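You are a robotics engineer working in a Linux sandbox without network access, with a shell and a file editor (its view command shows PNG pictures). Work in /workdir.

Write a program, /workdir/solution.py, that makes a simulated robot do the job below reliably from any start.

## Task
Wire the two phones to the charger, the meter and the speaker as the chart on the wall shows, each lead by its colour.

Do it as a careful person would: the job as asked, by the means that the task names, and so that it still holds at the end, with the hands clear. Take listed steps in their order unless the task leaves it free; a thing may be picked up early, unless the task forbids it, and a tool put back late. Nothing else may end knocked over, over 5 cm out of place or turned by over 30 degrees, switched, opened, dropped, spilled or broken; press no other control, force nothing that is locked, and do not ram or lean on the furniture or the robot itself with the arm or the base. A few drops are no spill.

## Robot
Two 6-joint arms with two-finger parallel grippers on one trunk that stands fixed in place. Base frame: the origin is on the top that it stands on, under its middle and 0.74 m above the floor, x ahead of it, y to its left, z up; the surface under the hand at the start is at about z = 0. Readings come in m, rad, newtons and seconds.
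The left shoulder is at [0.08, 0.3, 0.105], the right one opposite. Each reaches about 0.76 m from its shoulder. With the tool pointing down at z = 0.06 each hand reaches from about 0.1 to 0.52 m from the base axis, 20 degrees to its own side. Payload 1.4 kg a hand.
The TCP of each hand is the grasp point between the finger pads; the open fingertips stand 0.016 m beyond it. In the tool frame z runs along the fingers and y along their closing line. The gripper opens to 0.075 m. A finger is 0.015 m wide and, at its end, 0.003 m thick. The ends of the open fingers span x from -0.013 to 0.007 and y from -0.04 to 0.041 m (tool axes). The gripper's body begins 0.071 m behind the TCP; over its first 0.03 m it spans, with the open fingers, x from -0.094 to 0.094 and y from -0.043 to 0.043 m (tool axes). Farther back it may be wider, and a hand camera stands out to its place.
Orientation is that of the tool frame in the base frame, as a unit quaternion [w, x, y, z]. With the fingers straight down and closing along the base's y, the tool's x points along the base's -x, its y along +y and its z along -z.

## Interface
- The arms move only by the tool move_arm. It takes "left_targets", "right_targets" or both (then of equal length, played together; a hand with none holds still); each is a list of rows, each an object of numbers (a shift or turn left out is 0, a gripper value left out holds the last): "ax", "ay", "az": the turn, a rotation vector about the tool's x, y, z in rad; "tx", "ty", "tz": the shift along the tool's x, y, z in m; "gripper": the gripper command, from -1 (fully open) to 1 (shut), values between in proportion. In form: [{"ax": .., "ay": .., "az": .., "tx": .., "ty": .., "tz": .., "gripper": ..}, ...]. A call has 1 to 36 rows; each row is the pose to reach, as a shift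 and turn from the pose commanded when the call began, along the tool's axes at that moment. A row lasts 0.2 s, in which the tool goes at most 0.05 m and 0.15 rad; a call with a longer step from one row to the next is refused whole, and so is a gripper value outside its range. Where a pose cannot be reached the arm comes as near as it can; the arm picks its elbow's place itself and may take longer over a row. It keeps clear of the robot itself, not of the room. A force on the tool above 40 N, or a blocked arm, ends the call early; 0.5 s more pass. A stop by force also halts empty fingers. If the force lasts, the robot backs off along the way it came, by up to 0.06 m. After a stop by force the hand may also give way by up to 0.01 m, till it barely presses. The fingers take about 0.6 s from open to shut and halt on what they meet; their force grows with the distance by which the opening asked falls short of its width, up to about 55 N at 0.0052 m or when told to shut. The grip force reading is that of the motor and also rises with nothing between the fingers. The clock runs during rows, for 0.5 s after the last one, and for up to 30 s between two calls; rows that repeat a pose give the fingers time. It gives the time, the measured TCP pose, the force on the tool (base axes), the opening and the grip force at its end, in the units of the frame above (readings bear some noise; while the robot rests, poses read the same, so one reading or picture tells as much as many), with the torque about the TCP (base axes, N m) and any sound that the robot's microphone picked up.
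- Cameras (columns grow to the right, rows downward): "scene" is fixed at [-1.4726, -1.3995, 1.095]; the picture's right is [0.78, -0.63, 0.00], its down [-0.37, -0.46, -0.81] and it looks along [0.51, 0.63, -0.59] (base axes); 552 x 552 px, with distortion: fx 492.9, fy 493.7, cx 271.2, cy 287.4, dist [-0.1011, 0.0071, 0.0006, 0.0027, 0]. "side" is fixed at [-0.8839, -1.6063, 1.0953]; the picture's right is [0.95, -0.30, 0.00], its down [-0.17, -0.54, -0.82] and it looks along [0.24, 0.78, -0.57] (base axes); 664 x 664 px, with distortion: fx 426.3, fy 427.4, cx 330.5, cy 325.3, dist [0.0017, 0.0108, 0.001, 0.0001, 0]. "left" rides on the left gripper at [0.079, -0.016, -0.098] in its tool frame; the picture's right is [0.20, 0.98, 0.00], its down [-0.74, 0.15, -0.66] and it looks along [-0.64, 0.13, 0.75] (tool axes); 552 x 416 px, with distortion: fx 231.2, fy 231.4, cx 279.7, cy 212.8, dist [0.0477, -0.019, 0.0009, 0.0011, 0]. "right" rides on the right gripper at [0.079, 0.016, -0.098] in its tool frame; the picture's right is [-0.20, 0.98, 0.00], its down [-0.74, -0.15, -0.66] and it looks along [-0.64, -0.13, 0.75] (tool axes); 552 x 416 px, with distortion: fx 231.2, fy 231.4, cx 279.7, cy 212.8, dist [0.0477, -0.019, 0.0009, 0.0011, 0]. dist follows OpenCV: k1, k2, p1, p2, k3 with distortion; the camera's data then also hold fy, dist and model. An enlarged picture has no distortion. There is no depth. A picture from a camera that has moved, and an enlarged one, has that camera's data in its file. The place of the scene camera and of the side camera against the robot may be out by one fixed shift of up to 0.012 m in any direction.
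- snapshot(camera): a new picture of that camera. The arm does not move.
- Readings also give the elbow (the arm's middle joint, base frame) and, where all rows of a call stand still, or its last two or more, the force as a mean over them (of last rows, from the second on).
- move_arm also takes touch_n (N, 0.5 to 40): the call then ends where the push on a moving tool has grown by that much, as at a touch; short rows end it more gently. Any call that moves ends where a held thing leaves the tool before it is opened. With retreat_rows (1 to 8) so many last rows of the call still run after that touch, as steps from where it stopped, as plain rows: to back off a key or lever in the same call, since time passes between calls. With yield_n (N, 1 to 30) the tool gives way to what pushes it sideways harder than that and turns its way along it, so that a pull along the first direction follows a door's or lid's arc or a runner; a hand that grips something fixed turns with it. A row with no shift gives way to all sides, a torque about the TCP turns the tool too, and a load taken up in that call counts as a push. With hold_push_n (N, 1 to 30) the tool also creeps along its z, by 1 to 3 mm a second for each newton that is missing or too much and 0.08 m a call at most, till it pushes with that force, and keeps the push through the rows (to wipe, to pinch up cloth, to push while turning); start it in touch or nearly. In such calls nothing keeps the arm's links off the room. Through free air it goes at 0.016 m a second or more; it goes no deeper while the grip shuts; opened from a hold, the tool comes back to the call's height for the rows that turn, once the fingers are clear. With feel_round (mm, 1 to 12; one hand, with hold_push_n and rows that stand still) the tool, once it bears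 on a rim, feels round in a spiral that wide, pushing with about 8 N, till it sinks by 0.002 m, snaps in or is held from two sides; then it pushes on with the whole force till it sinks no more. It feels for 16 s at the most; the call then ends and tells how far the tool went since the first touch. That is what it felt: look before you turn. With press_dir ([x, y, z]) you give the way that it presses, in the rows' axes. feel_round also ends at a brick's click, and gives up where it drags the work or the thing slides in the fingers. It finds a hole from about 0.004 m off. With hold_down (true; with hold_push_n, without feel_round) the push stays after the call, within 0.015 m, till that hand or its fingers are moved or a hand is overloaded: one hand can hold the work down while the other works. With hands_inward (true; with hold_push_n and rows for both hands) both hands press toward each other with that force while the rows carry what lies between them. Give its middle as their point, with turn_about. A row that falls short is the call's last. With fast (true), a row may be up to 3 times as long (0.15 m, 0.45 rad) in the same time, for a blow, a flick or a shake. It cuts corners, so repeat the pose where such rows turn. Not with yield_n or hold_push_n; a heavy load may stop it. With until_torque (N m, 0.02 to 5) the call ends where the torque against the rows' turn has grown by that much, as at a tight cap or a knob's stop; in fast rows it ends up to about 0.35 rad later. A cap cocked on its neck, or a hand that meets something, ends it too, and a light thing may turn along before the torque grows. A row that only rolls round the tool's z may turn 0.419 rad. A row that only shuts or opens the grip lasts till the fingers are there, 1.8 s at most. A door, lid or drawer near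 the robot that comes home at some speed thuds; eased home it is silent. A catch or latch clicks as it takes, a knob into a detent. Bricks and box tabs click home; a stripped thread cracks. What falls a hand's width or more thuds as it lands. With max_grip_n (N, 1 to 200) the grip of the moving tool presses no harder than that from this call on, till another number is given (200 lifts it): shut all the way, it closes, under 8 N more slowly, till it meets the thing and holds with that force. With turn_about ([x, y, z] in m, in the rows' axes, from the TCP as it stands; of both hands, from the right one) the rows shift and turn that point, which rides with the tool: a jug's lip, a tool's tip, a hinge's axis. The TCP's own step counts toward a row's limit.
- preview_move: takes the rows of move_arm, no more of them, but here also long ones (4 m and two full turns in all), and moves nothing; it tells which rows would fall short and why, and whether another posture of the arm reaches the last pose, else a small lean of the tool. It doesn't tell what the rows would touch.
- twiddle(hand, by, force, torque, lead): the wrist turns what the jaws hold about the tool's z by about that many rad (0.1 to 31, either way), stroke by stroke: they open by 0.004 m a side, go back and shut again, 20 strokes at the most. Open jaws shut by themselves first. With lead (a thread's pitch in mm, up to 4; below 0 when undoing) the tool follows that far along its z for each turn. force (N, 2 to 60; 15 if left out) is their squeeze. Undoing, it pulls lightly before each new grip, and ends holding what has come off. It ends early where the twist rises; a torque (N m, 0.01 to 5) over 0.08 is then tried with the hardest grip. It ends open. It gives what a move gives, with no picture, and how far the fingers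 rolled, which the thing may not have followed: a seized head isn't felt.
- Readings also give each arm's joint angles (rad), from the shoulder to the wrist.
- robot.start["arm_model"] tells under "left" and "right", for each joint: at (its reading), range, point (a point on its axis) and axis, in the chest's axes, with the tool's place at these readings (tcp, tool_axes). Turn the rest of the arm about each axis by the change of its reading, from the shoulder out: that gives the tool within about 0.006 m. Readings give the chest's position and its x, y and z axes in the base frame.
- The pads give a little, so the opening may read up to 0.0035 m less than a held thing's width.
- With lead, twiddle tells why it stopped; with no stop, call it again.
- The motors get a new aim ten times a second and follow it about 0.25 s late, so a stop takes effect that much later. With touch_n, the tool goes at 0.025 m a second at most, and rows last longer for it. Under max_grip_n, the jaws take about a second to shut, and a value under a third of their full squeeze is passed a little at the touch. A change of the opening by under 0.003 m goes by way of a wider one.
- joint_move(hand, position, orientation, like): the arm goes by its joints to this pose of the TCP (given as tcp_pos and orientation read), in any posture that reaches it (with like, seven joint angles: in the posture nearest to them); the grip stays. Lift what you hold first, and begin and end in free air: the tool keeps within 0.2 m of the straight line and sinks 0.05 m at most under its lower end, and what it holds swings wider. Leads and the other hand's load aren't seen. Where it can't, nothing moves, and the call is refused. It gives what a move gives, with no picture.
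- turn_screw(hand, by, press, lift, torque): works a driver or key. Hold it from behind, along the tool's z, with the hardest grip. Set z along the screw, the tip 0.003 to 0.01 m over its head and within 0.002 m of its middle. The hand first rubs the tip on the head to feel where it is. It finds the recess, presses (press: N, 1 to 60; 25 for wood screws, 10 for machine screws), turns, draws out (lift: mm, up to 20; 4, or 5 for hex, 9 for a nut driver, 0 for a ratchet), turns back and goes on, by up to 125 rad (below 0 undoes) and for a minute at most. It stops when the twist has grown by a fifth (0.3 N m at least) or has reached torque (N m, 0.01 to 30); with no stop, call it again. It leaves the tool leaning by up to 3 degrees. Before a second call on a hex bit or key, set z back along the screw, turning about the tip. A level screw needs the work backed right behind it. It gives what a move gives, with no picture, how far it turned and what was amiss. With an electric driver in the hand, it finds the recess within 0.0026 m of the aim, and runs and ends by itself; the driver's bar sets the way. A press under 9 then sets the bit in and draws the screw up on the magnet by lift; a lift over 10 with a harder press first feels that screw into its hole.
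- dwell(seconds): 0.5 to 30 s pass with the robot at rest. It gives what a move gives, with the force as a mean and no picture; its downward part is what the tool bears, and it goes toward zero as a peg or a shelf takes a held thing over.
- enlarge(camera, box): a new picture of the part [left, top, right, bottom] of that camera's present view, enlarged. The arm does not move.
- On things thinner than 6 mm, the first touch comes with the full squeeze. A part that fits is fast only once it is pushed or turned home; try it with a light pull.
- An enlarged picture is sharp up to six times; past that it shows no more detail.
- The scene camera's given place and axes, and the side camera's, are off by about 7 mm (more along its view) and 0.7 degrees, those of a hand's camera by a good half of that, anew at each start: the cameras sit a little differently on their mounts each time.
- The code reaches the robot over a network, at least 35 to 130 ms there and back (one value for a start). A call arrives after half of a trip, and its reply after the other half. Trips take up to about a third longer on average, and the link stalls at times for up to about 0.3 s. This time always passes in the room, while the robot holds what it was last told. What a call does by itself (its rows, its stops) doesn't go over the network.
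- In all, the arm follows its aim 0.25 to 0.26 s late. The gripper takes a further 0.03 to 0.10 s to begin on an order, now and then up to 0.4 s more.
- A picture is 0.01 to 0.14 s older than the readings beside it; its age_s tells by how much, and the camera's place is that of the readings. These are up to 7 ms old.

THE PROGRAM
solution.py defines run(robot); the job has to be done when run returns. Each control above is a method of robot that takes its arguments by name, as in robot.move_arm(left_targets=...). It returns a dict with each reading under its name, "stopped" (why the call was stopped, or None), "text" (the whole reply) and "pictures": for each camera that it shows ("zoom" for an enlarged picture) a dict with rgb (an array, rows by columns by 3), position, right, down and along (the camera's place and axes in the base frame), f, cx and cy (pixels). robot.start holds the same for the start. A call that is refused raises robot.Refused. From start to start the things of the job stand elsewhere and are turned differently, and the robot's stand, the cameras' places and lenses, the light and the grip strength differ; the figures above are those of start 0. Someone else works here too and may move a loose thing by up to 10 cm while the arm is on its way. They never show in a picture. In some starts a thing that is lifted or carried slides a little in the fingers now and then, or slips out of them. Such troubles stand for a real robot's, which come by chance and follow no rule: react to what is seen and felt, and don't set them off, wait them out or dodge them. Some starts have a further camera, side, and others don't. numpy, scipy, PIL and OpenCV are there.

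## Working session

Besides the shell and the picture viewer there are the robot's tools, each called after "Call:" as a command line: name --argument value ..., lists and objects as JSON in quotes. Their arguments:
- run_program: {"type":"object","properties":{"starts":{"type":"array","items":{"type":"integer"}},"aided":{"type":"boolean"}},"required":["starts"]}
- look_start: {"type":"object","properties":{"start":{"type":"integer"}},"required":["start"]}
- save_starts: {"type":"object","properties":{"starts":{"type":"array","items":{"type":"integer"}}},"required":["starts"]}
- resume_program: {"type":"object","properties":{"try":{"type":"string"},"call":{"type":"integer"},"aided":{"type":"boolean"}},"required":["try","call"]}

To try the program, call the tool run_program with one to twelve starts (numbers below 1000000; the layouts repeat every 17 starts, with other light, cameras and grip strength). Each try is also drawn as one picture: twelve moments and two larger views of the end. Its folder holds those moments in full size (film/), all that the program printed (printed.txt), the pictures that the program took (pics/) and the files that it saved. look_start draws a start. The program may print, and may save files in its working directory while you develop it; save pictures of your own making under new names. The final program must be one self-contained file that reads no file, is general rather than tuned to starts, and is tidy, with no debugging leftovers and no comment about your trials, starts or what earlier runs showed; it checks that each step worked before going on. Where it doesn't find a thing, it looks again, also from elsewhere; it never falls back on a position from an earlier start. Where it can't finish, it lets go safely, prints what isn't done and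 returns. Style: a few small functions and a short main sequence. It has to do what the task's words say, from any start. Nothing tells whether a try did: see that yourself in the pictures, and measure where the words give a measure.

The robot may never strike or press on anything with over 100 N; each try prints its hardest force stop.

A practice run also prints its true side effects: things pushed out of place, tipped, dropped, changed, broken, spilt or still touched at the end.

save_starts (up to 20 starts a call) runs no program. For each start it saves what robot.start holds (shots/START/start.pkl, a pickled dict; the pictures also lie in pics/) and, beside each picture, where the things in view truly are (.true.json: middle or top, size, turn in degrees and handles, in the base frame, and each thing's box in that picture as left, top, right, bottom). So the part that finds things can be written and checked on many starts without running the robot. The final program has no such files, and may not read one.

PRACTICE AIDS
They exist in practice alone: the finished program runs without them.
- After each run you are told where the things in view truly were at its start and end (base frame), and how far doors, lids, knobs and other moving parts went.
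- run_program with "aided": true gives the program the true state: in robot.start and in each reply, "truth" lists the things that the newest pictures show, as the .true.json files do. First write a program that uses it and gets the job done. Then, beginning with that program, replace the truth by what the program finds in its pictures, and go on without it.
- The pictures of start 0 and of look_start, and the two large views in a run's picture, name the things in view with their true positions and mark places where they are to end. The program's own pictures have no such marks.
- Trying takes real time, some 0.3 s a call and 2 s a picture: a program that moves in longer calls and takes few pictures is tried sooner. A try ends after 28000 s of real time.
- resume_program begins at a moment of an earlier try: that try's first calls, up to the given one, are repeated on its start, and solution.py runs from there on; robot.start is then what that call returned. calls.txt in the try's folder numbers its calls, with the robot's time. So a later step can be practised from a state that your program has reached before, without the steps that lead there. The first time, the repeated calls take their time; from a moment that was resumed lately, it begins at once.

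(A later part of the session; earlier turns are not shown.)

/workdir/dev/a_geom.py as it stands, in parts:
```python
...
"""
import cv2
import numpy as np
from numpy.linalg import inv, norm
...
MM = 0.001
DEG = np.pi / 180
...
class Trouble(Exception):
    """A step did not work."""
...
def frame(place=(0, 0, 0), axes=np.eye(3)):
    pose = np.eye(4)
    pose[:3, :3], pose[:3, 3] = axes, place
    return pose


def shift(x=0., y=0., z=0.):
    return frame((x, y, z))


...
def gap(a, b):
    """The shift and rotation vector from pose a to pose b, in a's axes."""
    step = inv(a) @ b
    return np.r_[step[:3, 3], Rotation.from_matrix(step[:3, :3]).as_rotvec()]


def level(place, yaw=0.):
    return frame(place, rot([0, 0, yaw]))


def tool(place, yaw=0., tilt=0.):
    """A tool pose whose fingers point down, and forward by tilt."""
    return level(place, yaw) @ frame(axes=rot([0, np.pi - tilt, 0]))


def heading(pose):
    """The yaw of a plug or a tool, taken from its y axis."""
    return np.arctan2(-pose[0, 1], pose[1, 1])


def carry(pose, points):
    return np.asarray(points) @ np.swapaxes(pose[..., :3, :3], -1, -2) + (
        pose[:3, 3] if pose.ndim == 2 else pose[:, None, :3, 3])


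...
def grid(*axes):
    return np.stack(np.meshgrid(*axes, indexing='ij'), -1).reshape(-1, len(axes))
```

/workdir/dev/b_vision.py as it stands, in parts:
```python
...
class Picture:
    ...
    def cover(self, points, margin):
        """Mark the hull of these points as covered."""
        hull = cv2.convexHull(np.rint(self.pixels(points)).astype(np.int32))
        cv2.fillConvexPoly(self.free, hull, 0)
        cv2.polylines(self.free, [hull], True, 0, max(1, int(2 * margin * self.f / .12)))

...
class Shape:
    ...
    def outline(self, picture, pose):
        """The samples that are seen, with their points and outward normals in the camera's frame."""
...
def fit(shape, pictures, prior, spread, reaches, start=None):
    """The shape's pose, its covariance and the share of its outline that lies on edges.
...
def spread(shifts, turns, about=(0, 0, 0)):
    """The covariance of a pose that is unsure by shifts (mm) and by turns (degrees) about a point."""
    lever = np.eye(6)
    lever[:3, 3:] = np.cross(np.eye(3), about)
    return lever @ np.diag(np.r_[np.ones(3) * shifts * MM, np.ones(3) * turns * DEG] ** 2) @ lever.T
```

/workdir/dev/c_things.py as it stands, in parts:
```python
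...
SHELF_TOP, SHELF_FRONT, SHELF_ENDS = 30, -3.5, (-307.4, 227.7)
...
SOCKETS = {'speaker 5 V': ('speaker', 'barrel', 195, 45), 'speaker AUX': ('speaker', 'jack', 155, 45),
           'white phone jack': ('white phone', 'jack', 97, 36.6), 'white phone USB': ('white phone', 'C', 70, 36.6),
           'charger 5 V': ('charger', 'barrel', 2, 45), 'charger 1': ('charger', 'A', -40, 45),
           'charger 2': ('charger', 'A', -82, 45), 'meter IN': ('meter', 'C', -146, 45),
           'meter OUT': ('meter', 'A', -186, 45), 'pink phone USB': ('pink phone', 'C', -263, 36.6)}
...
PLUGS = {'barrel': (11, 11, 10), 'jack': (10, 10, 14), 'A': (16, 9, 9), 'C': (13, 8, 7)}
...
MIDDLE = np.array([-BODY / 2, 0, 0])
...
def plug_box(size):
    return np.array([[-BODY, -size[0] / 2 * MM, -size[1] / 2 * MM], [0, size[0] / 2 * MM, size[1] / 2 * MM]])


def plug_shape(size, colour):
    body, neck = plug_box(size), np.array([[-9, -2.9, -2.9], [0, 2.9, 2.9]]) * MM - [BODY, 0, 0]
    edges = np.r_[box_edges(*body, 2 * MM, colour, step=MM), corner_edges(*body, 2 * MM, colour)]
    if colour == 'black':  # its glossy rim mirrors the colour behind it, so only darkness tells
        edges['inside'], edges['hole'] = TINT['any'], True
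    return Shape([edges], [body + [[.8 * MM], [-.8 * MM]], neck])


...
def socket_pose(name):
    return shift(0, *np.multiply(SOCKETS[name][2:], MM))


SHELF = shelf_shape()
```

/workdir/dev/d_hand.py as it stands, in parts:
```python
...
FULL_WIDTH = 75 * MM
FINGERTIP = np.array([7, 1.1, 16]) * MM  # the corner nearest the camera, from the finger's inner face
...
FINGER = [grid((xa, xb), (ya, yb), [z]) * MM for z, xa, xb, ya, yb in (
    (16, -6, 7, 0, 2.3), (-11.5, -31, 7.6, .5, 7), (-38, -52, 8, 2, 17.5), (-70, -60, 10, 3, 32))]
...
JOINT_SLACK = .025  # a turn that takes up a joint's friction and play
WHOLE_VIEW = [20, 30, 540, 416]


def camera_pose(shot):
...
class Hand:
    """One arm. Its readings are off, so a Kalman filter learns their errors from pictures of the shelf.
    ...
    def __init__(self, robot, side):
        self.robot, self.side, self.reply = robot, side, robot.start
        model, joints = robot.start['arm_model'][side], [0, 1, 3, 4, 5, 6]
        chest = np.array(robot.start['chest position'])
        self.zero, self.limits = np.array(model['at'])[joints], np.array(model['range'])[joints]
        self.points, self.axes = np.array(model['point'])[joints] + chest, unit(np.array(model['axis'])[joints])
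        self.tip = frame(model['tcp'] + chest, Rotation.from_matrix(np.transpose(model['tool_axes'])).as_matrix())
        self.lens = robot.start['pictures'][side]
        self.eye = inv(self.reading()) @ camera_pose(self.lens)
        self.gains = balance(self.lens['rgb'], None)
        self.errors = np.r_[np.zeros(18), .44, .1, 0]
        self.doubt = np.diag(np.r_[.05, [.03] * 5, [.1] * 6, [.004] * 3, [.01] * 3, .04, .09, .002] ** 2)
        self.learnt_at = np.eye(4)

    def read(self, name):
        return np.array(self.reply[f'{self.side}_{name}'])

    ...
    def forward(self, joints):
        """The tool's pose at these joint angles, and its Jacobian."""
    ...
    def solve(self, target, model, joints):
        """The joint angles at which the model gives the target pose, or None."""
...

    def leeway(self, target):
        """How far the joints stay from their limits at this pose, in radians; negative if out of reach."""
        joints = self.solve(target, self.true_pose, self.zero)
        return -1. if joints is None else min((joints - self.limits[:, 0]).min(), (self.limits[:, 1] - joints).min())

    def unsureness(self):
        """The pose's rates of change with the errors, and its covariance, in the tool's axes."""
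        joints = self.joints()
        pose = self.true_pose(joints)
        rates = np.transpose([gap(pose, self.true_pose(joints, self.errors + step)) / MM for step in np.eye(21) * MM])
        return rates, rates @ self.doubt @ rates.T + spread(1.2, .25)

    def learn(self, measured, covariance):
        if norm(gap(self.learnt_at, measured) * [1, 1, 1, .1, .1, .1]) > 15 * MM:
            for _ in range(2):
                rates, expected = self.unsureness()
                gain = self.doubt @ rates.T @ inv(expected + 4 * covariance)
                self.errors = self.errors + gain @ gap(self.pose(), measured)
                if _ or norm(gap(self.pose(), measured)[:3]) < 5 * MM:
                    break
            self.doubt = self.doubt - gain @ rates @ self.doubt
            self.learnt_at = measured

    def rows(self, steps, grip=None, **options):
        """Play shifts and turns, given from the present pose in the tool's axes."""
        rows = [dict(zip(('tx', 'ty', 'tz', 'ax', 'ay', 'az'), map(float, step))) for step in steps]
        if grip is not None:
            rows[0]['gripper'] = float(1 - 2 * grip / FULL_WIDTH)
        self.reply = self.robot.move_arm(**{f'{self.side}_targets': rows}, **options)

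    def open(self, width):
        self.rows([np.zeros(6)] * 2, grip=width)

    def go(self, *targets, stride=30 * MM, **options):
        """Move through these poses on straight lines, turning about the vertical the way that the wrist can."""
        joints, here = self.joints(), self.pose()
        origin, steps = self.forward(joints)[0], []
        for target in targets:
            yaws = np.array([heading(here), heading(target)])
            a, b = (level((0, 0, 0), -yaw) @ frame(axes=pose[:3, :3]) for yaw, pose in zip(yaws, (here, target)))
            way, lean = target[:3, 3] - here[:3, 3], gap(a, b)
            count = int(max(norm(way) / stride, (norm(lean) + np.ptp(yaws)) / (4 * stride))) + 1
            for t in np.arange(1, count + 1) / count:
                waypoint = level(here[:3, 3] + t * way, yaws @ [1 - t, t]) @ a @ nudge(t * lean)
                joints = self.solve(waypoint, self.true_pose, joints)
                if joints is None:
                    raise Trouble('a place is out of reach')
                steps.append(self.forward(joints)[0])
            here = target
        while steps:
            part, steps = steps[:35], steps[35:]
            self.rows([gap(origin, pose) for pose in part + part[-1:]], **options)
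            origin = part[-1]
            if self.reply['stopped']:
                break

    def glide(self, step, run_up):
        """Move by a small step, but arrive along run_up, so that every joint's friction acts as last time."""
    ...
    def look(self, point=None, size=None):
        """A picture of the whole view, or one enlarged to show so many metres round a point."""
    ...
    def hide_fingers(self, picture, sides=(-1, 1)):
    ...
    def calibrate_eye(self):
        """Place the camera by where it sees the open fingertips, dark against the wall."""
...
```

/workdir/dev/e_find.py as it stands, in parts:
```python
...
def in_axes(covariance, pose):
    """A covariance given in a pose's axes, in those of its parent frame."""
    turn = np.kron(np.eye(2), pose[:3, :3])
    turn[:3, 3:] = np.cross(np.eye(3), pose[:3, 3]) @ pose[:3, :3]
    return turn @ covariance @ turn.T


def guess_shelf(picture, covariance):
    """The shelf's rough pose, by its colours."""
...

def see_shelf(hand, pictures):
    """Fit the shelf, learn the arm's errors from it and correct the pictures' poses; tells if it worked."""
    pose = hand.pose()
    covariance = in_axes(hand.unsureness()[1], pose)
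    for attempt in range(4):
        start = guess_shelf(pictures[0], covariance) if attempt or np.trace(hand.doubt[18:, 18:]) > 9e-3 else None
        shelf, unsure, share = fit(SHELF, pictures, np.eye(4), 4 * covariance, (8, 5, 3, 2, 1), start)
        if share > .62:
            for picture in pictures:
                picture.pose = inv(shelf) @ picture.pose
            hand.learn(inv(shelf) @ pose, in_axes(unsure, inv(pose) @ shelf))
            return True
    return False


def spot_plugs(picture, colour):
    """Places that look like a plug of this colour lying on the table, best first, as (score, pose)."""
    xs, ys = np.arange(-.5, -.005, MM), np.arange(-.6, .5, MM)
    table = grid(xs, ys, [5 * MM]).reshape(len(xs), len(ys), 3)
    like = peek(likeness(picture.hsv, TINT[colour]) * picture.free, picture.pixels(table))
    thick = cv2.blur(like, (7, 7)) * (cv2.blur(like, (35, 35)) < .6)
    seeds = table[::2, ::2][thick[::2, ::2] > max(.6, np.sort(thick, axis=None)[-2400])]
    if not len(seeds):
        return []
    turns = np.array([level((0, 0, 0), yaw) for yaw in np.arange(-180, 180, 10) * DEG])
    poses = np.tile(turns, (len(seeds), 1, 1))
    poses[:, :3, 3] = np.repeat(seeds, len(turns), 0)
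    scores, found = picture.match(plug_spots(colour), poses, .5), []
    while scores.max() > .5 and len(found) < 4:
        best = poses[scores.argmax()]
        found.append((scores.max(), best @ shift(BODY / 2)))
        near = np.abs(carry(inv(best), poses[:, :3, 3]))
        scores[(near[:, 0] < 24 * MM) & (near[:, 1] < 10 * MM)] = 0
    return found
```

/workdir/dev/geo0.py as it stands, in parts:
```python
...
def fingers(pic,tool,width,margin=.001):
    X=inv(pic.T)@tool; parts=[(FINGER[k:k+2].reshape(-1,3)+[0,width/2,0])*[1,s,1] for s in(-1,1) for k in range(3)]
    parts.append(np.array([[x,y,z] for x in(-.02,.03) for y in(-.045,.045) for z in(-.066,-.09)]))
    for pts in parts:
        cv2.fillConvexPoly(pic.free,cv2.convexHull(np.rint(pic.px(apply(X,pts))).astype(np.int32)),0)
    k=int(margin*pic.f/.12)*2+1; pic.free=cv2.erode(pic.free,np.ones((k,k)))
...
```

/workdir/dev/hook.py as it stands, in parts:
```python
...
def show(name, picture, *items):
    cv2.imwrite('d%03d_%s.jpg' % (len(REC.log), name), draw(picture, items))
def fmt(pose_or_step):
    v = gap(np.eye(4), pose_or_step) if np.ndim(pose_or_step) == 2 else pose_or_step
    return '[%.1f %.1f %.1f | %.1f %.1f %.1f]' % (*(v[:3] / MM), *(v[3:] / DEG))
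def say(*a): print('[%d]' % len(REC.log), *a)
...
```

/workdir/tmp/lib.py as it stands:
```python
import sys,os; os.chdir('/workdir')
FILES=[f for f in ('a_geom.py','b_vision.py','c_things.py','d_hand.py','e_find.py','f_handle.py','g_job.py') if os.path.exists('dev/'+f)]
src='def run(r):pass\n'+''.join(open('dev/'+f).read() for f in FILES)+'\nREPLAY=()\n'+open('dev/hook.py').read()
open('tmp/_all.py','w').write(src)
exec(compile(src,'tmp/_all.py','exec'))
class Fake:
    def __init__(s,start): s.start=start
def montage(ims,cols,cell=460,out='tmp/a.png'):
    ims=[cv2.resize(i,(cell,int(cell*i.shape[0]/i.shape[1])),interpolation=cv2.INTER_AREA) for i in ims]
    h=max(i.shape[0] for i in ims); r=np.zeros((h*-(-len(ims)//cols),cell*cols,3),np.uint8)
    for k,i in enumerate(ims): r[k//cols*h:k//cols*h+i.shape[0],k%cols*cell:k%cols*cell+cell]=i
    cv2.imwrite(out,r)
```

View /workdir/tmp/a.png

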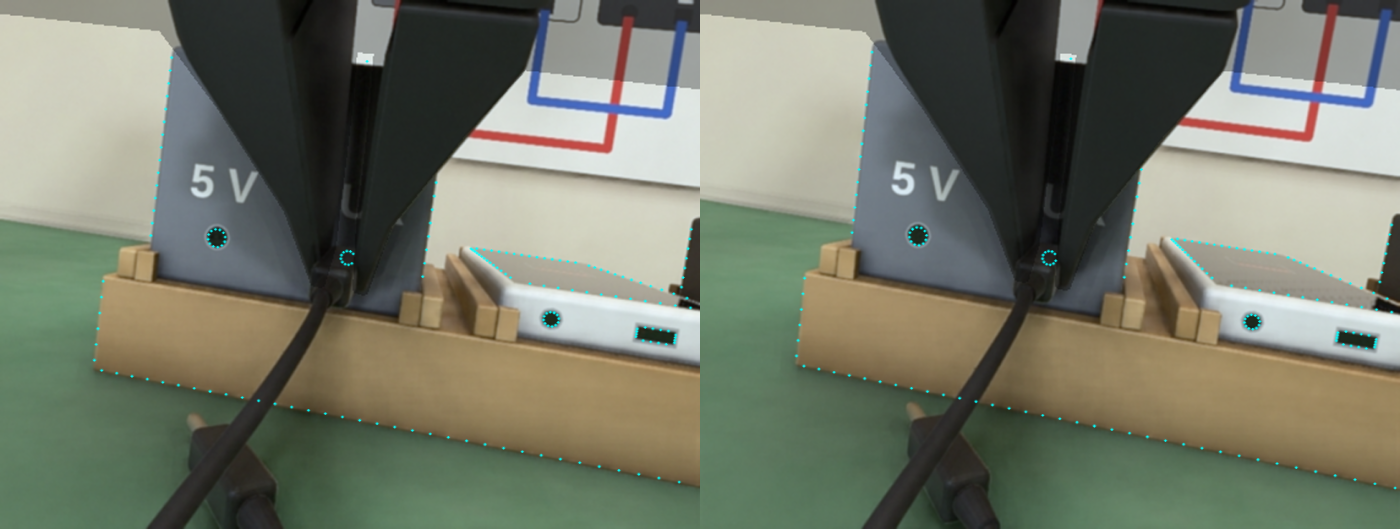

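```bash
cd /workdir && python3 - <<'E'
p='dev/a_geom.py'; s=open(p).read()
s=s.replace("import cv2\n","from collections import Counter, namedtuple\nfrom itertools import groupby, permutations, product\n\nimport cv2\n")
open(p,'w').write(s)

p='dev/d_hand.py'; s=open(p).read()
s=s.replace('''WHOLE_VIEW = [20, 30, 540, 416]
''','''WHOLE_VIEW = [20, 30, 540, 416]
TRAVEL_HEIGHT = .095
''')
s=s.replace('''        self.robot, self.side, self.reply = robot, side, robot.start
''','''        self.robot, self.side, self.reply = robot, side, robot.start
        self.outward = 1 if side == 'left' else -1
''')
a=s.index('    def leeway'); b=s.index('    def unsureness')
s=s[:a]+'''    def leeway(self, *targets):
        """How far the joints stay from their limits at these poses, in radians; negative if out of reach."""
        least = 1.
        for target in targets:
            joints = self.solve(target, self.true_pose, self.zero)
            if joints is None:
                return -1.
            least = min(least, *(joints - self.limits[:, 0]), *(self.limits[:, 1] - joints))
        return least

'''+s[b:]
a=s.index('    def learn'); b=s.index('    def rows')
s=s[:a]+'''    def learn(self, measured, covariance):
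        """Update the errors from a measured pose of the tool, unless it is much like the last one."""
        if norm(gap(self.learnt_at, measured) * [1, 1, 1, .1, .1, .1]) < 15 * MM:
            return
        before = self.errors
        for _ in range(2):
            rates, expected = self.unsureness()
            gain = self.doubt @ rates.T @ inv(expected + 4 * covariance)
            self.errors = before + gain @ (gap(self.pose(), measured) + rates @ (self.errors - before))
        self.doubt, self.learnt_at = self.doubt - gain @ rates @ self.doubt, measured

'''+s[b:]
s=s.replace('''        self.reply = self.robot.move_arm(**{f'{self.side}_targets': rows}, **options)
''','''        self.reply = self.robot.move_arm(**{f'{self.side}_targets': rows})
        if self.reply['stopped']:
            raise Trouble(self.reply['stopped'])
''')
s=s.replace("def rows(self, steps, grip=None, **options):","def rows(self, steps, grip=None):")
s=s.replace("def go(self, *targets, stride=30 * MM, **options):","def go(self, *targets, stride=30 * MM, grip=None):")
s=s.replace('''                steps.append(self.forward(joints)[0])
            here = target
''','''                steps.append(self.forward(np.clip(joints, *(self.limits + [.02, -.02]).T))[0])
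            here = target
''')
s=s.replace('''            self.rows([gap(origin, pose) for pose in part + part[-1:]], **options)
            origin = part[-1]
            if self.reply['stopped']:
                break
''','''            self.rows([gap(origin, pose) for pose in part + part[-1:]], grip)
            origin = part[-1]

    def travel(self, *targets, **options):
        """Go up, over to the first pose, down to it and on through the others."""
        ends = self.pose(), targets[0]
        self.go(*(shift(z=max(0, TRAVEL_HEIGHT - pose[2, 3])) @ pose for pose in ends), *targets, **options)

    def park(self):
        self.travel(tool(np.array([.27, .42 * self.outward, .17]) - self.errors[18:], 0, 25 * DEG))
''')
open(p,'w').write(s)

p='dev/e_find.py'; s=open(p).read()
a=s.index('def see_shelf'); b=s.index('def spot_plugs')
s=s[:a]+'''def see_shelf(hand, picture):
    """Fit the shelf, learn the arm's errors from it and correct the picture's pose; tells if it worked."""
    pose = hand.pose()
    covariance = in_axes(hand.unsureness()[1], pose)
    for attempt in range(3):
        start = guess_shelf(picture, covariance) if attempt or np.trace(hand.doubt[18:, 18:]) > 9e-3 else None
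        shelf, unsure, share = fit(SHELF, [picture], np.eye(4), 4 * covariance, (8, 5, 3, 2, 1), start)
        say('  shelf', attempt, round(share, 2), len(SHELF.outline(picture, shelf)[0]), fmt(gap(pose, inv(shelf) @ pose)))  #D
        if share > .62:
            picture.pose = inv(shelf) @ picture.pose
            hand.learn(inv(shelf) @ pose, in_axes(unsure, inv(pose) @ shelf))
            return True
    show('noshelf', picture, (SHELF, np.eye(4)))  #D
    return False


'''+s[b:]+'''

Plug = namedtuple('Plug', 'colour kind size pose')  # size is the body's width and height as it lies


def examine(picture, colour, kinds, near):
    """The plug that lies near a point, of whichever of these kinds, flat or on its edge; or None."""
    guesses = [pose for _, pose in spot_plugs(picture, colour) if norm(carry(pose, MIDDLE) - near) < 25 * MM]
    sizes = {size: kind for kind in kinds for size in (PLUGS[kind][:2], PLUGS[kind][1::-1])}
    best, least = None, .6
    for guess, size in product(guesses[:1], sizes):
        prior = level([*guess[:2, 3], size[1] / 2 * MM], heading(guess))
        pose, _, share = fit(plug_shape(size, colour), [picture], prior, spread((4, 4, 2), (5, 5, 10), MIDDLE),
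                             (5, 3, 2, 1))
        say('  examine', colour, size, fmt(pose), round(share, 2))  #D
        if share > least:
            best, least = Plug(colour, sizes[size], size, pose), share
    show('examine', picture, *([(plug_shape(best.size, colour), best.pose)] if best else []))  #D
    return best
'''
open(p,'w').write(s)
E
cat > dev/f_handle.py <<'E'


# ---------------------------------------------------------------- the bench

SEARCH_PLACES = grid((-.11, -.24), np.linspace(-.33, .33, 6), [0])


class Bench:
    """Both hands, of which one works while the other is parked, and what is known of the plugs."""

    def __init__(self, robot):
        self.hands = [Hand(robot, 'right'), Hand(robot, 'left')]
        self.hand = None
        self.seated = {}  # socket: colour
        self.last_seen = {}  # colour: place

    def use(self, hand):
        if self.hand not in (None, hand):
            self.hand.park()
        self.hand = hand
        return hand

    def seated_boxes(self):
        return [carry(socket_pose(name), plug_box(PLUGS[SOCKETS[name][1]])) for name in self.seated]

    def locate(self, point=None, size=None, held=None):
        """A picture whose pose is put right by the shelf in it, and whether that worked."""
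        picture = self.hand.look(point, size)
        for box in self.seated_boxes():
            picture.cover(grid(*box.T), 2 * MM)
        if held is not None:
            picture.cover(carry(self.hand.pose() @ held, grid((-.04, 0), (-.008, .008), (-.006, .006))), MM)
        return picture, see_shelf(self.hand, picture)

    def look_over(self, place):
        """A picture from above of the table round a place, taken with the hand on that side if it can."""
        hands = sorted(self.hands, key=lambda hand: -hand.outward * (place[1] + hand.errors[19]))
        for yaw, hand, tilt in product((0, 35, -35, 70, -70), hands, (12, 22, 0, -10)):
            pose = tool((0, 0, 0), yaw * DEG, tilt * DEG)
            sight = carry(pose, [-.36, 0, 1])
            pose = frame(place + .23 * sight / sight[2]) @ pose @ frame(-hand.eye[:3, 3])
            if hand.leeway(pose) > .08 and pose[0, 3] + hand.errors[18] > .17:
                self.use(hand).travel(pose)
                return self.locate()[0]
        return None


def calibrate(bench, hand):
    """Learn where the hand's camera, the arm and the shelf truly are."""
    if bench.hand:
        hand.errors[18:], hand.doubt[18:, 18:] = bench.hand.errors[18:], np.eye(3) * .012 ** 2
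    side, here = bench.use(hand).outward, hand.pose()[:3, 3]
    hand.go(tool(here + [-.04, -.03 * side, .1], 0, 40 * DEG), tool(here + [-.04, -.08 * side, .2], 0, 80 * DEG))
    hand.calibrate_eye()
    hand.go(tool(here + [-.08, -.2 * side, .06], 0, 35 * DEG))
    seen = bench.locate()[1]
    for x, y, z, yaw, tilt in ((-.1, .03, .12, 0, 30), (-.06, .15, .08, 15, 40), (-.13, .07, .08, -25, 45),
                               (-.15, .09, .14, 20, 20), (-.06, .03, .075, 0, 35)):
        hand.go(tool((x, side * y - hand.errors[19], z if seen else z + .06), side * yaw * DEG, tilt * DEG))
        seen += bench.locate()[1]
    say(hand.side, 'eye', hand.eye[:3, 3] * 1000, 'shelf', hand.errors[18:] * 1000, seen)  #D
    if seen < 2:
        raise Trouble('the shelf is not to be seen')


def find_plugs(bench, colour, kinds):
    """Search the table, from where this colour was last seen, for a loose plug of each of these kinds."""
    start, found = bench.last_seen.get(colour, np.array([-.11, 0, 0])), []
    for place in [start, *sorted(SEARCH_PLACES, key=lambda place: norm(place - start))]:
        picture = bench.look_over(place)
        if picture is None:
            continue
        show('over', picture)  #D
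        for score, guess in spot_plugs(picture, colour):
            middle = carry(guess, MIDDLE)
            say(' spot', colour, round(float(score), 2), fmt(guess))  #D
            if all(norm(middle - carry(plug.pose, MIDDLE)) > 15 * MM for plug in found):
                close = bench.hand.look(middle, .1)
                close.pose = picture.pose
                found += filter(None, [examine(close, colour, kinds, middle)])
            for plugs in permutations(sorted(found, key=lambda plug: -plug.pose[1, 3]), len(kinds)):
                if [plug.kind for plug in plugs] == kinds:
                    bench.last_seen[colour] = np.mean([carry(plug.pose, MIDDLE) for plug in plugs], 0)
                    return plugs
    raise Trouble('its plugs are not to be seen')


# ---------------------------------------------------------------- gripping a plug

TILT = 40 * DEG  # at this tilt the fingers' far edges stay clear of a device's face
GRIP_ROOM = 15 * MM
Grasp = namedtuple('Grasp', 'hand tilt turn')


def grasp_pose(size, tilt=TILT, turn=0.):
    """The tool's pose in the frame of a level plug, with its fingertips just above the plug's underside."""
    return level(MIDDLE, turn) @ tool([-5.5 * MM, 0, (.7 - size[1] / 2) * MM], 0, tilt) @ frame(-FINGERTIP * [1, 0, 1])


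def upright(pose):
    return level(carry(pose, MIDDLE), heading(pose)) @ frame(-MIDDLE)


def clearance(bench, pose, width):
    """How far the gripper stays from the shelf, the devices, the seated plugs and the things beside the shelf."""
    finger = np.vstack([np.linspace(a, b, 6).reshape(-1, 3) for a, b in zip(FINGER, FINGER[1:])]) + [0, width / 2, 0]
    body = grid(np.linspace(-94, 94, 9), (-45, 0, 45), (-71, -100)) * MM
    points = carry(pose, np.vstack([finger, finger * [1, -1, 1], body]))[:, None]
    boxes = np.array([*SHELF.solids, *bench.seated_boxes(), [[-.3, -1, -1], [1, SHELF_ENDS[0] * MM - .045, .025]]])
    return np.maximum(boxes[:, 0] - points, points - boxes[:, 1]).max(2).min()


def possible_grasps(bench, plug):
    """The ways to grip a plug that are within reach and clear, or else the least cramped one."""
    room = {}
    for turn, tilt, hand in product((0, np.pi), (TILT, 22 * DEG, 5 * DEG), bench.hands):
        pose = upright(plug.pose) @ grasp_pose(plug.size, tilt, turn)
        if hand.leeway(pose, shift(z=.06) @ pose) > .05:
            room[Grasp(hand, tilt, turn)] = clearance(bench, pose, plug.size[0] * MM + GRIP_ROOM)
    if not room:
        raise Trouble('a plug is out of reach')
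    return [grasp for grasp in room if room[grasp] >= min(3 * MM, max(room.values()))]


def pick(bench, plug, grasp):
    """Look at the plug from above and from behind, grip it and lift it; gives its pose in the tool's frame."""
    hand, shape = bench.use(grasp.hand), plug_shape(plug.size, plug.colour)
    above = [shift(z=.06) @ upright(plug.pose) @ grasp_pose(plug.size, min(tilt * DEG, grasp.tilt), grasp.turn)
             for tilt in (15, 25, 40)]
    hand.travel(max(above, key=lambda pose: hand.leeway(pose) > .05), grip=plug.size[0] * MM + GRIP_ROOM)
    pose, grip = plug.pose, grasp_pose(plug.size, grasp.tilt, grasp.turn)
    for unsure, reaches, height in ((spread((4, 4, 2.5), (4, 4, 5), MIDDLE), (8, 5, 3, 1), .025),
                                    (spread(2, 2, MIDDLE), (4, 2, 1), .01)):
        picture = hand.look(carry(pose, MIDDLE), .07)
        before = pose  #D
        pose, _, share = fit(shape, [picture], pose, unsure, reaches)
        say(' plug', fmt(pose), fmt(gap(before, pose)), round(share, 2)); show('plug', picture, (shape, pose))  #D
        if share < .55:
            raise Trouble('the plug is no longer where it was')
        hand.go(shift(z=height) @ upright(pose) @ grip)
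    hand.go(upright(pose) @ grip, stride=6 * MM)
    say(' miss', fmt(gap(hand.pose(), upright(pose) @ grip)))  #D
    hand.open(0)
    say(' width', hand.read('width') * 1000, plug.size)  #D
    if not -3 < hand.read('width') / MM - plug.size[0] < .5:
        raise Trouble('the fingers did not close on the plug alone')
    return inv(grip)


def let_go(hand):
    hand.open(min(hand.read('width') + 9 * MM, FULL_WIDTH))
    hand.go(shift(z=.05) @ hand.pose() @ shift(z=-.015))


def put_down(hand, pose):
    """Carry the held plug until the tool is just above this pose, and leave it there."""
    hand.travel(shift(z=.02) @ pose, stride=20 * MM)
    hand.go(shift(z=.002) @ pose, stride=8 * MM)
    let_go(hand)


# ---------------------------------------------------------------- plugging in

STIFFNESS = np.array([80, 80, 80, 10, 10, 10])  # of the joints, in N m per radian
STAND_OFF = 3 * MM


def see_held(hand, plug, held):
    """Measure the plug's pose in the fingers."""
    picture, shape = hand.look(carry(hand.pose() @ held, MIDDLE), .045), plug_shape(plug.size, plug.colour)
    if plug.colour != 'black':
        hand.hide_fingers(picture, [-hand.outward])
    prior = hand.pose() @ inv(grasp_pose(plug.size))
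    pose, _, share = fit(shape, [picture], prior, spread((2, .8, 1.5), (1, 4, .7), MIDDLE), (4, 3, 2, 1, 1))
    say(' held', fmt(gap(prior, pose)), round(share, 2)); show('held', picture, (shape, pose))  #D
    if share < .65:
        raise Trouble('the plug has shifted in the fingers')
    return inv(hand.pose()) @ pose


def see_tip(bench, held, seat):
    """The held plug's pose in the frame of its socket."""
    picture, seen = bench.locate(seat[:3, 3], .2, held)
    if not seen:
        raise Trouble('the socket is not to be seen')
    return inv(seat) @ picture.pose @ inv(bench.hand.eye) @ held


def aim(bench, held, seat, goal):
    """Bring the plug to a pose in front of its socket; gives the pose that it came to."""
    pose = see_tip(bench, held, seat)
    for allowed in np.array([.6, .7, .8, .9, 1.1]) * MM:
        bench.hand.glide(gap(pose @ inv(held), goal @ inv(held)), np.array([.02, 0, 0]))
        pose = see_tip(bench, held, seat)
        error = gap(goal, pose @ shift(-goal[0, 3]) @ shift(goal[0, 3]))
        say(' aim', fmt(error))  #D
        if np.abs(error[1:3]).max() < allowed:
            break
    return pose


def push(bench, held, seat, pose, length):
    """Push the plug home with growing force; if it does not go in, draw it back. Tells if it is home.

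    The joints are soft, so each is turned on by as much as the force will bend it back.
    """
    hand = bench.hand
    start, sent, first = hand.pose(), hand.joints(), pose[0, 3]

    def press(x, force):
        nonlocal sent
        joints = hand.solve(shift(x - first) @ start, hand.true_pose, sent)
        tcp, rates = hand.forward(joints)
        joints = joints + rates.T @ np.r_[force, 0, 0, np.cross(tcp[:3, :3] @ held[:3, 3], [force, 0, 0])] / STIFFNESS
        origin, way, sent = hand.forward(sent)[0], np.linspace(sent, joints, 5)[[1, 2, 3, 4, 4]], joints
        hand.rows([gap(origin, hand.forward(step)[0]) for step in way])
        return hand.reply.get('heard') or ''

    x = -length
    for force in (0, 2, 4.5, 7, 10, 13, 16, 20):
        snapped = 'snap' in press(min(x + 2 * MM, 0), force)
        now = see_tip(bench, held, seat)
        x = max(now[0, 3], -length)
        say('  push', force, fmt(now @ shift(length)), hand.read('ft_force'), snapped)  #D
        if snapped:
            press(x, 0)
            return True
        if force > 4 and x < 2 * MM - length:
            break
    for force in (0, -4, -8, -12):
        press(-length - 10 * MM, force)
        if see_tip(bench, held, seat)[0, 3] < -length - 2 * MM:
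            break
    press(-length - 15 * MM, 0)
    return False


def plug_in(bench, plug, held, socket):
    hand, seat, length = bench.hand, socket_pose(socket), PLUGS[plug.kind][2] * MM
    ready = seat @ shift(-length - .025)
    hand.travel(ready @ inv(held), stride=20 * MM)
    for y, z in ((0, 0), (0, 0), (0, .8), (0, -.8)):
        if plug.colour == 'black':  # it shows only against the wood
            hand.go(shift(-.05, seat[1, 3], .022) @ inv(held))
        held = see_held(hand, plug, held)
        hand.go(ready @ inv(held))
        pose = aim(bench, held, seat, shift(-length - STAND_OFF, y * MM, z * MM))
        if push(bench, held, seat, pose, length):
            bench.seated[socket] = plug.colour
            return let_go(hand)
    raise Trouble(f'the plug does not go into {socket}')
E
cat > dev/g_job.py <<'E'


# ---------------------------------------------------------------- the job

def move_plug(bench, colour, sockets):
    """Plug in one end of a lead."""
    plugs = find_plugs(bench, colour, [SOCKETS[name][1] for name in sockets])
    ways = [socket_pose(name)[1, 3] - plug.pose[1, 3] for plug, name in zip(plugs, sockets)]
    first = 0 if sum(ways) > 0 else -1
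    plug, socket = plugs[first], sockets[first]
    grasps = possible_grasps(bench, plug)
    grip = grasp_pose(plug.size)
    direct = {grasp: grasp.hand.leeway(upright(plug.pose) @ grip, socket_pose(socket) @ grip)
              for grasp in grasps if grasp.tilt == TILT and not grasp.turn}
    say('PLAN', colour, socket, plug.size, fmt(plug.pose), [(g.hand.side, round(g.tilt / DEG), round(g.turn)) for g in grasps], list(direct.values()))  #D
    if plug.size == PLUGS[plug.kind][:2] and max(direct.values(), default=0) > .08:
        plug_in(bench, plug, pick(bench, plug, max(direct, key=direct.get)), socket)
        return
    wish = np.array([-.09, socket_pose(socket)[1, 3], plug.size[1] / 2 * MM])
    spots = [level(wish + [x, y, 0], yaw) for x, y, yaw in grid((0, -.04), np.arange(-.3, .3, .02), np.arange(-3, 4) * .7)]
    for spot in sorted(spots, key=lambda spot: norm(spot[:3, 3] - wish) + .15 * abs(heading(spot))):
        for grasp in grasps:
            pose = spot @ grasp_pose(plug.size, grasp.tilt, grasp.turn)
            if grasp.hand.leeway(pose, shift(z=.06) @ pose) > .08:
                say('STAGE', fmt(spot), grasp.hand.side, round(grasp.tilt / DEG), round(grasp.turn))  #D
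                pick(bench, plug, grasp)
                bench.last_seen[colour] = spot[:3, 3]
                return put_down(grasp.hand, pose)


def connect(bench, colour, sockets):
    for _ in range(5):
        todo = [name for name in sockets if name not in bench.seated]
        if todo:
            try:
                move_plug(bench, colour, todo)
            except Trouble as trouble:
                print(f'{colour} lead: {trouble}')
                hand = bench.hand
                here = hand.pose()
                if hand.read('gripper_force') > 10 and here[2, 3] > .03:
                    put_down(hand, level([min(here[0, 3], -.09), here[1, 3], .006], heading(here)) @ grasp_pose((10, 10)))
                else:
                    let_go(hand)


WIRING = {'blue': ('white phone USB', 'charger 1'), 'purple': ('meter OUT', 'pink phone USB'), 'orange': ('charger 2', 'meter IN'),
          'black': ('speaker AUX', 'white phone jack'), 'red': ('speaker 5 V', 'charger 5 V')}


def run(robot):
    bench = Bench(robot)
    for hand in bench.hands:
        calibrate(bench, hand)
    hand.travel(tool((-.12, 0, .22), 0, 80 * DEG))
    show('chart', hand.look()); show('chart', hand.look(np.array([.2, -.03, .17]), .5))
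    for y in (.16, -.02, -.2):
        picture = bench.look_over(np.array([-.11, y, 0]))
        show('survey', picture)
        for colour in WIRING:
            found = [carry(pose, MIDDLE) for score, pose in spot_plugs(picture, colour) if score > .7]
            say(colour, np.array(found) * 1000)
            if len(found) >= 2 or found and colour not in bench.last_seen:
                bench.last_seen[colour] = np.mean(found[:2], 0)
    for colour, sockets in WIRING.items():
        connect(bench, colour, sockets)
    for y in (.1, -.15):
        show('end', bench.look_over(np.array([-.08, y, 0])))
    bench.hand.park()
    print('SEATED', len(bench.seated))
E
cat > dev/mk.sh <<'E'
#!/bin/sh
# usage: mk.sh [extra.py ...]   builds the development solution.py (with hook)
cd /workdir; (cat dev/a_geom.py dev/b_vision.py dev/c_things.py dev/d_hand.py dev/e_find.py dev/f_handle.py dev/g_job.py; echo "REPLAY=()"; cat /dev/null "$@" dev/hook.py) > solution.py; python3 -c "import solution"
E
sh dev/mk.sh; grep -n "error = gap" solution.py
```

```text
863:        error = gap(goal, pose @ shift(-goal[0, 3]) @ shift(goal[0, 3]))
```

```bash
cd /workdir && python3 - <<'E'
p='dev/f_handle.py'; s=open(p).read()
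a=s.index('def see_tip')
s=s[:a]+'''def see_tip(bench, tip, seat):
    """The pose of the held plug's tip in the frame of its socket."""
    picture, seen = bench.locate(seat[:3, 3], .2, tip)
    if not seen:
        raise Trouble('the socket is not to be seen')
    return inv(seat) @ picture.pose @ inv(bench.hand.eye) @ tip


def aim(bench, tip, seat, goal):
    """Bring the tip to a pose in front of its socket; gives the pose that it came to."""
    pose = see_tip(bench, tip, seat)
    for allowed in np.array([.6, .7, .8, .9, 1.1]) * MM:
        bench.hand.glide(gap(pose @ inv(tip), goal @ inv(tip)), np.array([.02, 0, 0]))
        pose = see_tip(bench, tip, seat)
        say(' aim', fmt(gap(goal, pose)))  #D
        if np.abs(gap(goal, pose)[1:3]).max() < allowed:
            break
    return pose


def push(bench, tip, seat, pose):
    """Push the plug home with growing force; if it does not go in, draw it back. Tells if it is home.

    The joints are soft, so each is turned on by as much as the force will bend it back.
    """
    hand = bench.hand
    start, sent = shift(-pose[0, 3]) @ hand.pose(), hand.joints()

    def press(depth, force):
        nonlocal sent
        joints = hand.solve(shift(depth) @ start, hand.true_pose, sent)
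        tcp, rates = hand.forward(joints)
        joints = joints + rates.T @ np.r_[force, 0, 0, np.cross(tcp[:3, :3] @ tip[:3, 3], [force, 0, 0])] / STIFFNESS
        origin, way, sent = hand.forward(sent)[0], np.linspace(sent, joints, 5)[[1, 2, 3, 4, 4]], joints
        hand.rows([gap(origin, hand.forward(step)[0]) for step in way])
        now = see_tip(bench, tip, seat)  #D
        say('  push', force, fmt(now), hand.read('ft_force'), hand.reply.get('heard') or '')  #D
        return now[0, 3]  #D
        return see_tip(bench, tip, seat)[0, 3]

    depth = 0
    for force in (0, 2, 4.5, 7, 10, 13, 16, 20):
        depth = press(max(depth, 0) + 2 * MM, force)
        if 'snap' in (hand.reply.get('heard') or ''):
            press(depth, 0)
            return True
        if force > 4 and depth < 2 * MM:
            break
    for force in (0, -4, -8, -12):
        if press(-10 * MM, force) < -2 * MM:
            break
    press(-15 * MM, 0)
    return False


def plug_in(bench, plug, held, socket):
    hand, seat, to_tip = bench.hand, socket_pose(socket), shift(PLUGS[plug.kind][2] * MM)
    ready = seat @ shift(-.022) @ inv(to_tip)
    hand.travel(ready @ inv(held), stride=20 * MM)
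    for y, z in ((0, 0), (0, 0), (0, .8), (0, -.8)):
        if plug.colour == 'black':  # it shows only against the wood
            hand.go(shift(-.05, seat[1, 3], .022) @ inv(held))
            held = see_held(hand, plug, held)
            hand.go(ready @ inv(held))
        else:
            held = see_held(hand, plug, held)
        pose = aim(bench, held @ to_tip, seat, shift(-STAND_OFF, y * MM, z * MM))
        if push(bench, held @ to_tip, seat, pose):
            bench.seated[socket] = plug.colour
            return let_go(hand)
    raise Trouble(f'the plug does not go into {socket}')
'''
s=s.replace("grid((-.04, 0), (-.008, .008), (-.006, .006))","grid((-.05, 0), (-.008, .008), (-.006, .006))").replace("size=None, held=None","size=None, tip=None").replace("if held is not None:","if tip is not None:").replace("self.hand.pose() @ held, grid","self.hand.pose() @ tip, grid")
open(p,'w').write(s)
E
sh dev/mk.sh
```

```text
(no output)
```

Call:
run_program --starts '[0,2]'

```text
start 0: the program ran to its end; ended at 161 s after 125 calls; force stops 0; side effects: ts purple lead b is still touched; picture: runs/013_start0/film.png
truly, at the start (base frame, m): black lead middle [0.278, 0.228, 0.002]; black plug middle [0.386, 0.232, 0.005], turned -102.0 degrees; black plug middle [0.374, 0.179, 0.005], turned -102.0 degrees; orange lead middle [0.263, 0.038, 0.002]; orange plug middle [0.35, 0.099, 0.005], turned -70.0 degrees; red lead middle [0.308, -0.079, 0.003]; red plug middle [0.413, -0.07, 0.006], turned -72.0 degrees; purple lead middle [0.187, -0.07, 0.002]; blue lead middle [0.271, -0.258, 0.002]; blue plug middle [0.375, -0.25, 0.004], turned -101.0 degrees; blue plug middle [0.367, -0.303, 0.005], turned -101.0 degrees; pink phone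 middle [0.531, -0.263, 0.038], turned -90.0 degrees; test speaker middle [0.499, 0.175, 0.066], turned -90.0 degrees; red swivel cap middle [0.308, -0.38, 0.007], turned -90.0 degrees; charge meter middle [0.494, -0.166, 0.052], turned -90.0 degrees; guide disc middle [0.46, -0.435, 0.009], turned -90.0 degrees
truly, at the end (base frame, m): black lead middle [0.278, 0.228, 0.002]; black plug middle [0.386, 0.232, 0.005], turned -102.0 degrees; black plug middle [0.374, 0.179, 0.005], turned -102.0 degrees; orange lead middle [0.263, 0.038, 0.002]; orange plug middle [0.35, 0.099, 0.005], turned -70.0 degrees; red lead middle [0.374, -0.199, 0.006]; purple lead middle [0.298, -0.198, 0.007]; purple plug middle [0.423, -0.264, 0.038], turned -90.0 degrees; blue lead middle [0.353, 0.015, 0.023]; blue plug middle [0.45, 0.07, 0.038], turned -90.0 degrees; blue plug middle [0.452, -0.04, 0.046], turned -90.0 degrees; pink phone middle [0.531, -0.263, 0.038], turned -90.0 degrees; charge meter middle [0.494, -0.166, 0.052], turned -90.0 degrees; guide disc middle [0.46, -0.435, 0.009], turned -90.0 degrees; lock knob middle [0.365, -0.48, 0.009], turned -90.0 degrees; bench charger middle [0.509, -0.04, 0.052], turned -90.0 degrees
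0.99 [-163.0 -92.0 5.0 | 0.0 0.0 0.0]
[114]   examine purple (16, 9) [-160.9 -88.2 2.5 | -1.3 6.7 2.4] 0.51
[114]   examine purple (9, 16) [-165.4 -89.6 5.8 | 12.1 3.7 2.5] 0.59
[114]   examine purple (13, 8) [-159.0 -90.0 1.0 | -3.1 1.8 3.2] 0.95
[114]   examine purple (8, 13) [-164.8 -88.7 7.2 | 20.8 -2.1 5.1] 0.41
[114] PLAN purple pink phone USB (13, 8) [-159.0 -90.0 1.0 | -3.1 1.8 3.2] [('right', 40, 0), ('left', 40, 0), ('right', 22, 0), ('left', 22, 0), ('right', 5, 0), ('left', 5, 3)] [np.float64(0.6375129086479174), -1.0]
[116]  plug [-159.3 -90.3 1.6 | -0.3 -0.0 3.6] [-0.3 -0.3 0.6 | 2.7 -1.9 0.4] 1.0
[118]  plug [-160.1 -89.5 3.3 | 0.3 -0.4 3.6] [-0.8 0.8 1.8 | 0.6 -0.4 -0.0] 1.0
[120]  miss [0.8 -0.1 0.2 | -0.1 -0.1 -0.0]
[121]  width 12.0 (13, 8)
[123]  held [-0.1 -0.4 0.0 | -0.2 -13.8 0.5] 0.77
[124]   shelf 0 0.71 89 [-1.9 0.5 0.2 | 0.1 -0.8 0.3]
Traceback (most recent call last):
  File "solution.py", line 1041, in run
    try: _main(REC)
         ~~~~~^^^^^
  File "solution.py", line 985, in run
    connect(bench, colour, sockets)
    ~~~~~~~^^^^^^^^^^^^^^^^^^^^^^^^
  File "solution.py", line 955, in connect
    move_plug(bench, colour, todo)
    ~~~~~~~~~^^^^^^^^^^^^^^^^^^^^^
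  File "solution.py", line 936, in move_plug
    plug_in(bench, plug, pick(bench, plug, max(direct, key=direct.get)), socket)
    ~~~~~~~^^^^^^^^^^^^^^^^^^^^^^^^^^^^^^^^^^^^^^^^^^^^^^^^^^^^^^^^^^^^^^^^^^^^^
  File "solution.py", line 915, in plug_in
    pose = aim(bench, held @ to_tip, seat, shift(-STAND_OFF, y * MM, z * MM))
  File "solution.py", line 861, in aim
    bench.hand.glide(gap(pose @ inv(tip), goal @ inv(tip)), np.array([.02, 0, 0]))
    ~~~~~~~~~~~~~~~~^^^^^^^^^^^^^^^^^^^^^^^^^^^^^^^^^^^^^^^^^^^^^^^^^^^^^^^^^^^^^^
  File "solution.py", line 544, in glide
    self.rows([gap(origin, self.forward(end - t * way)[0]) for t in (1, 1, .7, .45, .25, .1, 0, 0)])
    ~~~~~~~~~^^^^^^^^^^^^^^^^^^^^^^^^^^^^^^^^^^^^^^^^^^^^^^^^^^^^^^^^^^^^^^^^^^^^^^^^^^^^^^^^^^^^^^^
  File "solution.py", line 500, in rows
    self.reply = self.robot.move_arm(**{f'{self.side}_targets': rows})
                 ~~~~~~~~~~~~~~~~~~~^^^^^^^^^^^^^^^^^^^^^^^^^^^^^^^^^^
  File "solution.py", line 1007, in call
    r = getattr(s.robot, name)(**k)
Refused: row 1 steps farther than a row can; nothing moved

start 2: the program ran to its end; ended at 703 s after 551 calls; force stops 0; side effects: none; picture: runs/013_start2/film.png
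truly, at the start (base frame, m): black lead middle [0.298, 0.386, 0.002]; black plug middle [0.404, 0.365, 0.005], turned -116.0 degrees; black plug middle [0.381, 0.316, 0.005], turned -116.0 degrees; orange lead middle [0.307, 0.206, 0.002]; orange plug middle [0.406, 0.244, 0.005], turned -84.0 degrees; orange plug middle [0.411, 0.19, 0.004], turned -84.0 degrees; red lead middle [0.241, 0.119, 0.002]; red plug middle [0.348, 0.123, 0.006], turned -103.0 degrees; red plug middle [0.336, 0.07, 0.006], turned -103.0 degrees; purple lead middle [0.292, 0.038, 0.002]; blue lead middle [0.206, -0.087, 0.002]; test speaker middle [0.499, 0.325, 0.066], turned -90.0 degrees; lock knob middle [0.365, -0.33, 0.009], turned -90.0 degrees; guide disc middle [0.46, -0.285, 0.009], turned -90.0 degrees; purple swivel cap middle [0.308, -0.278, 0.007], turned -90.0 degrees; green swivel cap middle [0.308, -0.326, 0.007], turned -90.0 degrees
truly, at the end (base frame, m): black lead middle [0.326, 0.177, 0.01]; black plug middle [0.403, 0.107, 0.009], turned 124.0 degrees; black plug middle [0.434, 0.174, 0.005], turned 77.0 degrees; orange lead middle [0.346, 0.103, 0.017]; orange plug middle [0.386, 0.137, 0.007], turned -91.0 degrees; orange plug middle [0.45, 0.004, 0.046], turned -91.0 degrees; red lead middle [0.334, 0.248, 0.014]; red plug middle [0.451, 0.345, 0.046], turned -91.0 degrees; red plug middle [0.371, 0.159, 0.009], turned -79.0 degrees; purple lead middle [0.27, -0.077, 0.003]; purple plug middle [0.377, -0.006, 0.005], turned -68.0 degrees; purple plug middle [0.36, -0.114, 0.007], turned -90.0 degrees; blue lead middle [0.355, 0.172, 0.019]; blue plug middle [0.442, 0.219, 0.041], turned -74.0 degrees; blue plug middle [0.45, 0.112, 0.045], turned -96.0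 degrees; green swivel cap middle [0.308, -0.326, 0.007], turned -90.0 degrees
6 1.7 | -0.1 -0.6 -0.1]
[499]   shelf 0 0.73 84 [0.3 0.8 -0.2 | 0.1 -0.6 -0.1]
[499]  aim [-0.0 0.5 -0.4 | -0.1 -0.1 -0.4]
[501]   shelf 0 0.73 85 [0.7 1.4 -0.3 | 0.5 -0.9 -0.1]
[501]   push 0 [1.6 0.5 -0.4 | -0.3 -0.3 -0.5] [-1.1  0.8 -0.5] 
[503]   shelf 0 0.68 85 [0.8 0.9 -0.6 | -0.1 -0.6 -0.2]
[503]   push 2 [4.2 0.5 -0.2 | 0.0 0.2 0.2] [-2.  -0.5 -0.1] 
[505]   shelf 0 0.67 87 [1.6 0.7 -0.9 | -0.1 -0.4 -0.3]
[505]   push 4.5 [6.4 0.5 -0.1 | 0.3 0.3 0.5] [-5.5  1.5 -1.7] 
[507]   shelf 0 0.67 86 [2.1 1.2 -0.9 | -0.1 -0.3 -0.4]
[507]   push 7 [7.5 0.6 -0.1 | 0.0 0.3 0.1] [-6.4 -0.9  0.3] 
  ![508] heard: snap
[509]   shelf 0 0.65 85 [3.4 1.2 -0.2 | -0.2 -1.1 -0.4]
[509]   push 10 [12.3 0.6 0.1 | 0.0 -1.2 0.4] [-10.1   0.8   0.2] snap
[511]   shelf 0 0.64 87 [0.1 -0.2 -1.3 | 0.1 -0.4 -0.1]
[511]   push 0 [11.6 0.5 1.5 | 0.2 0.5 0.2] [0.6 0.4 0.1] 
[515]   shelf 0 0.7 278 [0.6 -0.9 1.0 | -0.1 -0.2 -0.3]
[515]  spot red 0.77 [-103.6 -64.2 5.0 | 0.0 0.0 -70.0]
[516]   examine red (11, 11) [-102.9 -62.1 4.5 | 2.2 -1.2 -67.0] 0.77
[516] PLAN red charger 5 V (11, 11) [-102.9 -62.1 4.5 | 2.2 -1.2 -67.0] [('left', 40, 0), ('left', 22, 0), ('left', 5, 0)] [np.float64(0.7545014192279029)]
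[518]  plug [-105.7 -64.9 4.4 | -0.8 -0.1 -68.3] [1.5 -3.7 0.1 | -2.9 -0.7 -1.2] 0.66
[520]  plug [-103.5 -64.3 4.2 | -1.1 -0.5 -68.3] [0.3 2.3 -0.2 | -0.0 -0.4 -0.0] 0.61
[522]  miss [10.6 -3.5 2.3 | 0.9 2.0 -0.9]
[523]  width 9.9 (11, 11)
[525]  held [-0.5 -0.1 -0.7 | 0.3 -0.4 0.0] 0.11
red lead: the plug has shifted in the fingers
[531]   shelf 0 0.67 358 [-0.1 -0.4 0.9 | -0.3 -0.1 -0.2]
[531]  spot red 0.86 [-85.2 4.3 5.0 | 0.0 0.0 10.0]
[532]   examine red (11, 11) [-89.6 2.1 4.0 | -9.4 8.8 6.2] 0.86
[532] PLAN red charger 5 V (11, 11) [-89.6 2.1 4.0 | -9.4 8.8 6.2] [('right', 40, 0), ('left', 40, 0), ('left', 22, 0), ('left', 5, 0)] [-1.0, np.float64(0.6842936768784909)]
[534]  plug [-90.6 3.2 3.8 | -8.9 9.3 6.2] [-0.9 1.2 -0.2 | 0.5 0.5 0.1] 0.57
[536]  plug [-89.7 0.6 4.8 | -9.1 9.2 5.0] [0.5 -2.8 0.7 | -0.1 0.1 -1.2] 0.64
[538]  miss [2.0 1.9 1.0 | -0.2 0.6 0.1]
[539]  width 10.200000000000001 (11, 11)
[541]  held [4.1 1.2 -5.8 | 0.4 5.8 0.4] 0.82
[542]   shelf 0 0.6 154 [-0.8 0.6 0.3 | -0.2 -0.2 0.0]
[542]   shelf 1 0.6 154 [-0.8 0.6 0.3 | -0.2 -0.2 0.0]
[542]   shelf 2 0.6 154 [-0.8 0.6 0.3 | -0.2 -0.2 0.0]
red lead: the socket is not to be seen
[548]   shelf 0 0.75 240 [0.1 -0.1 -0.4 | -0.1 -0.1 -0.0]
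[550]   shelf 0 0.72 408 [-0.5 -1.1 1.4 | -0.2 -0.1 -0.1]
SEATED 4
```

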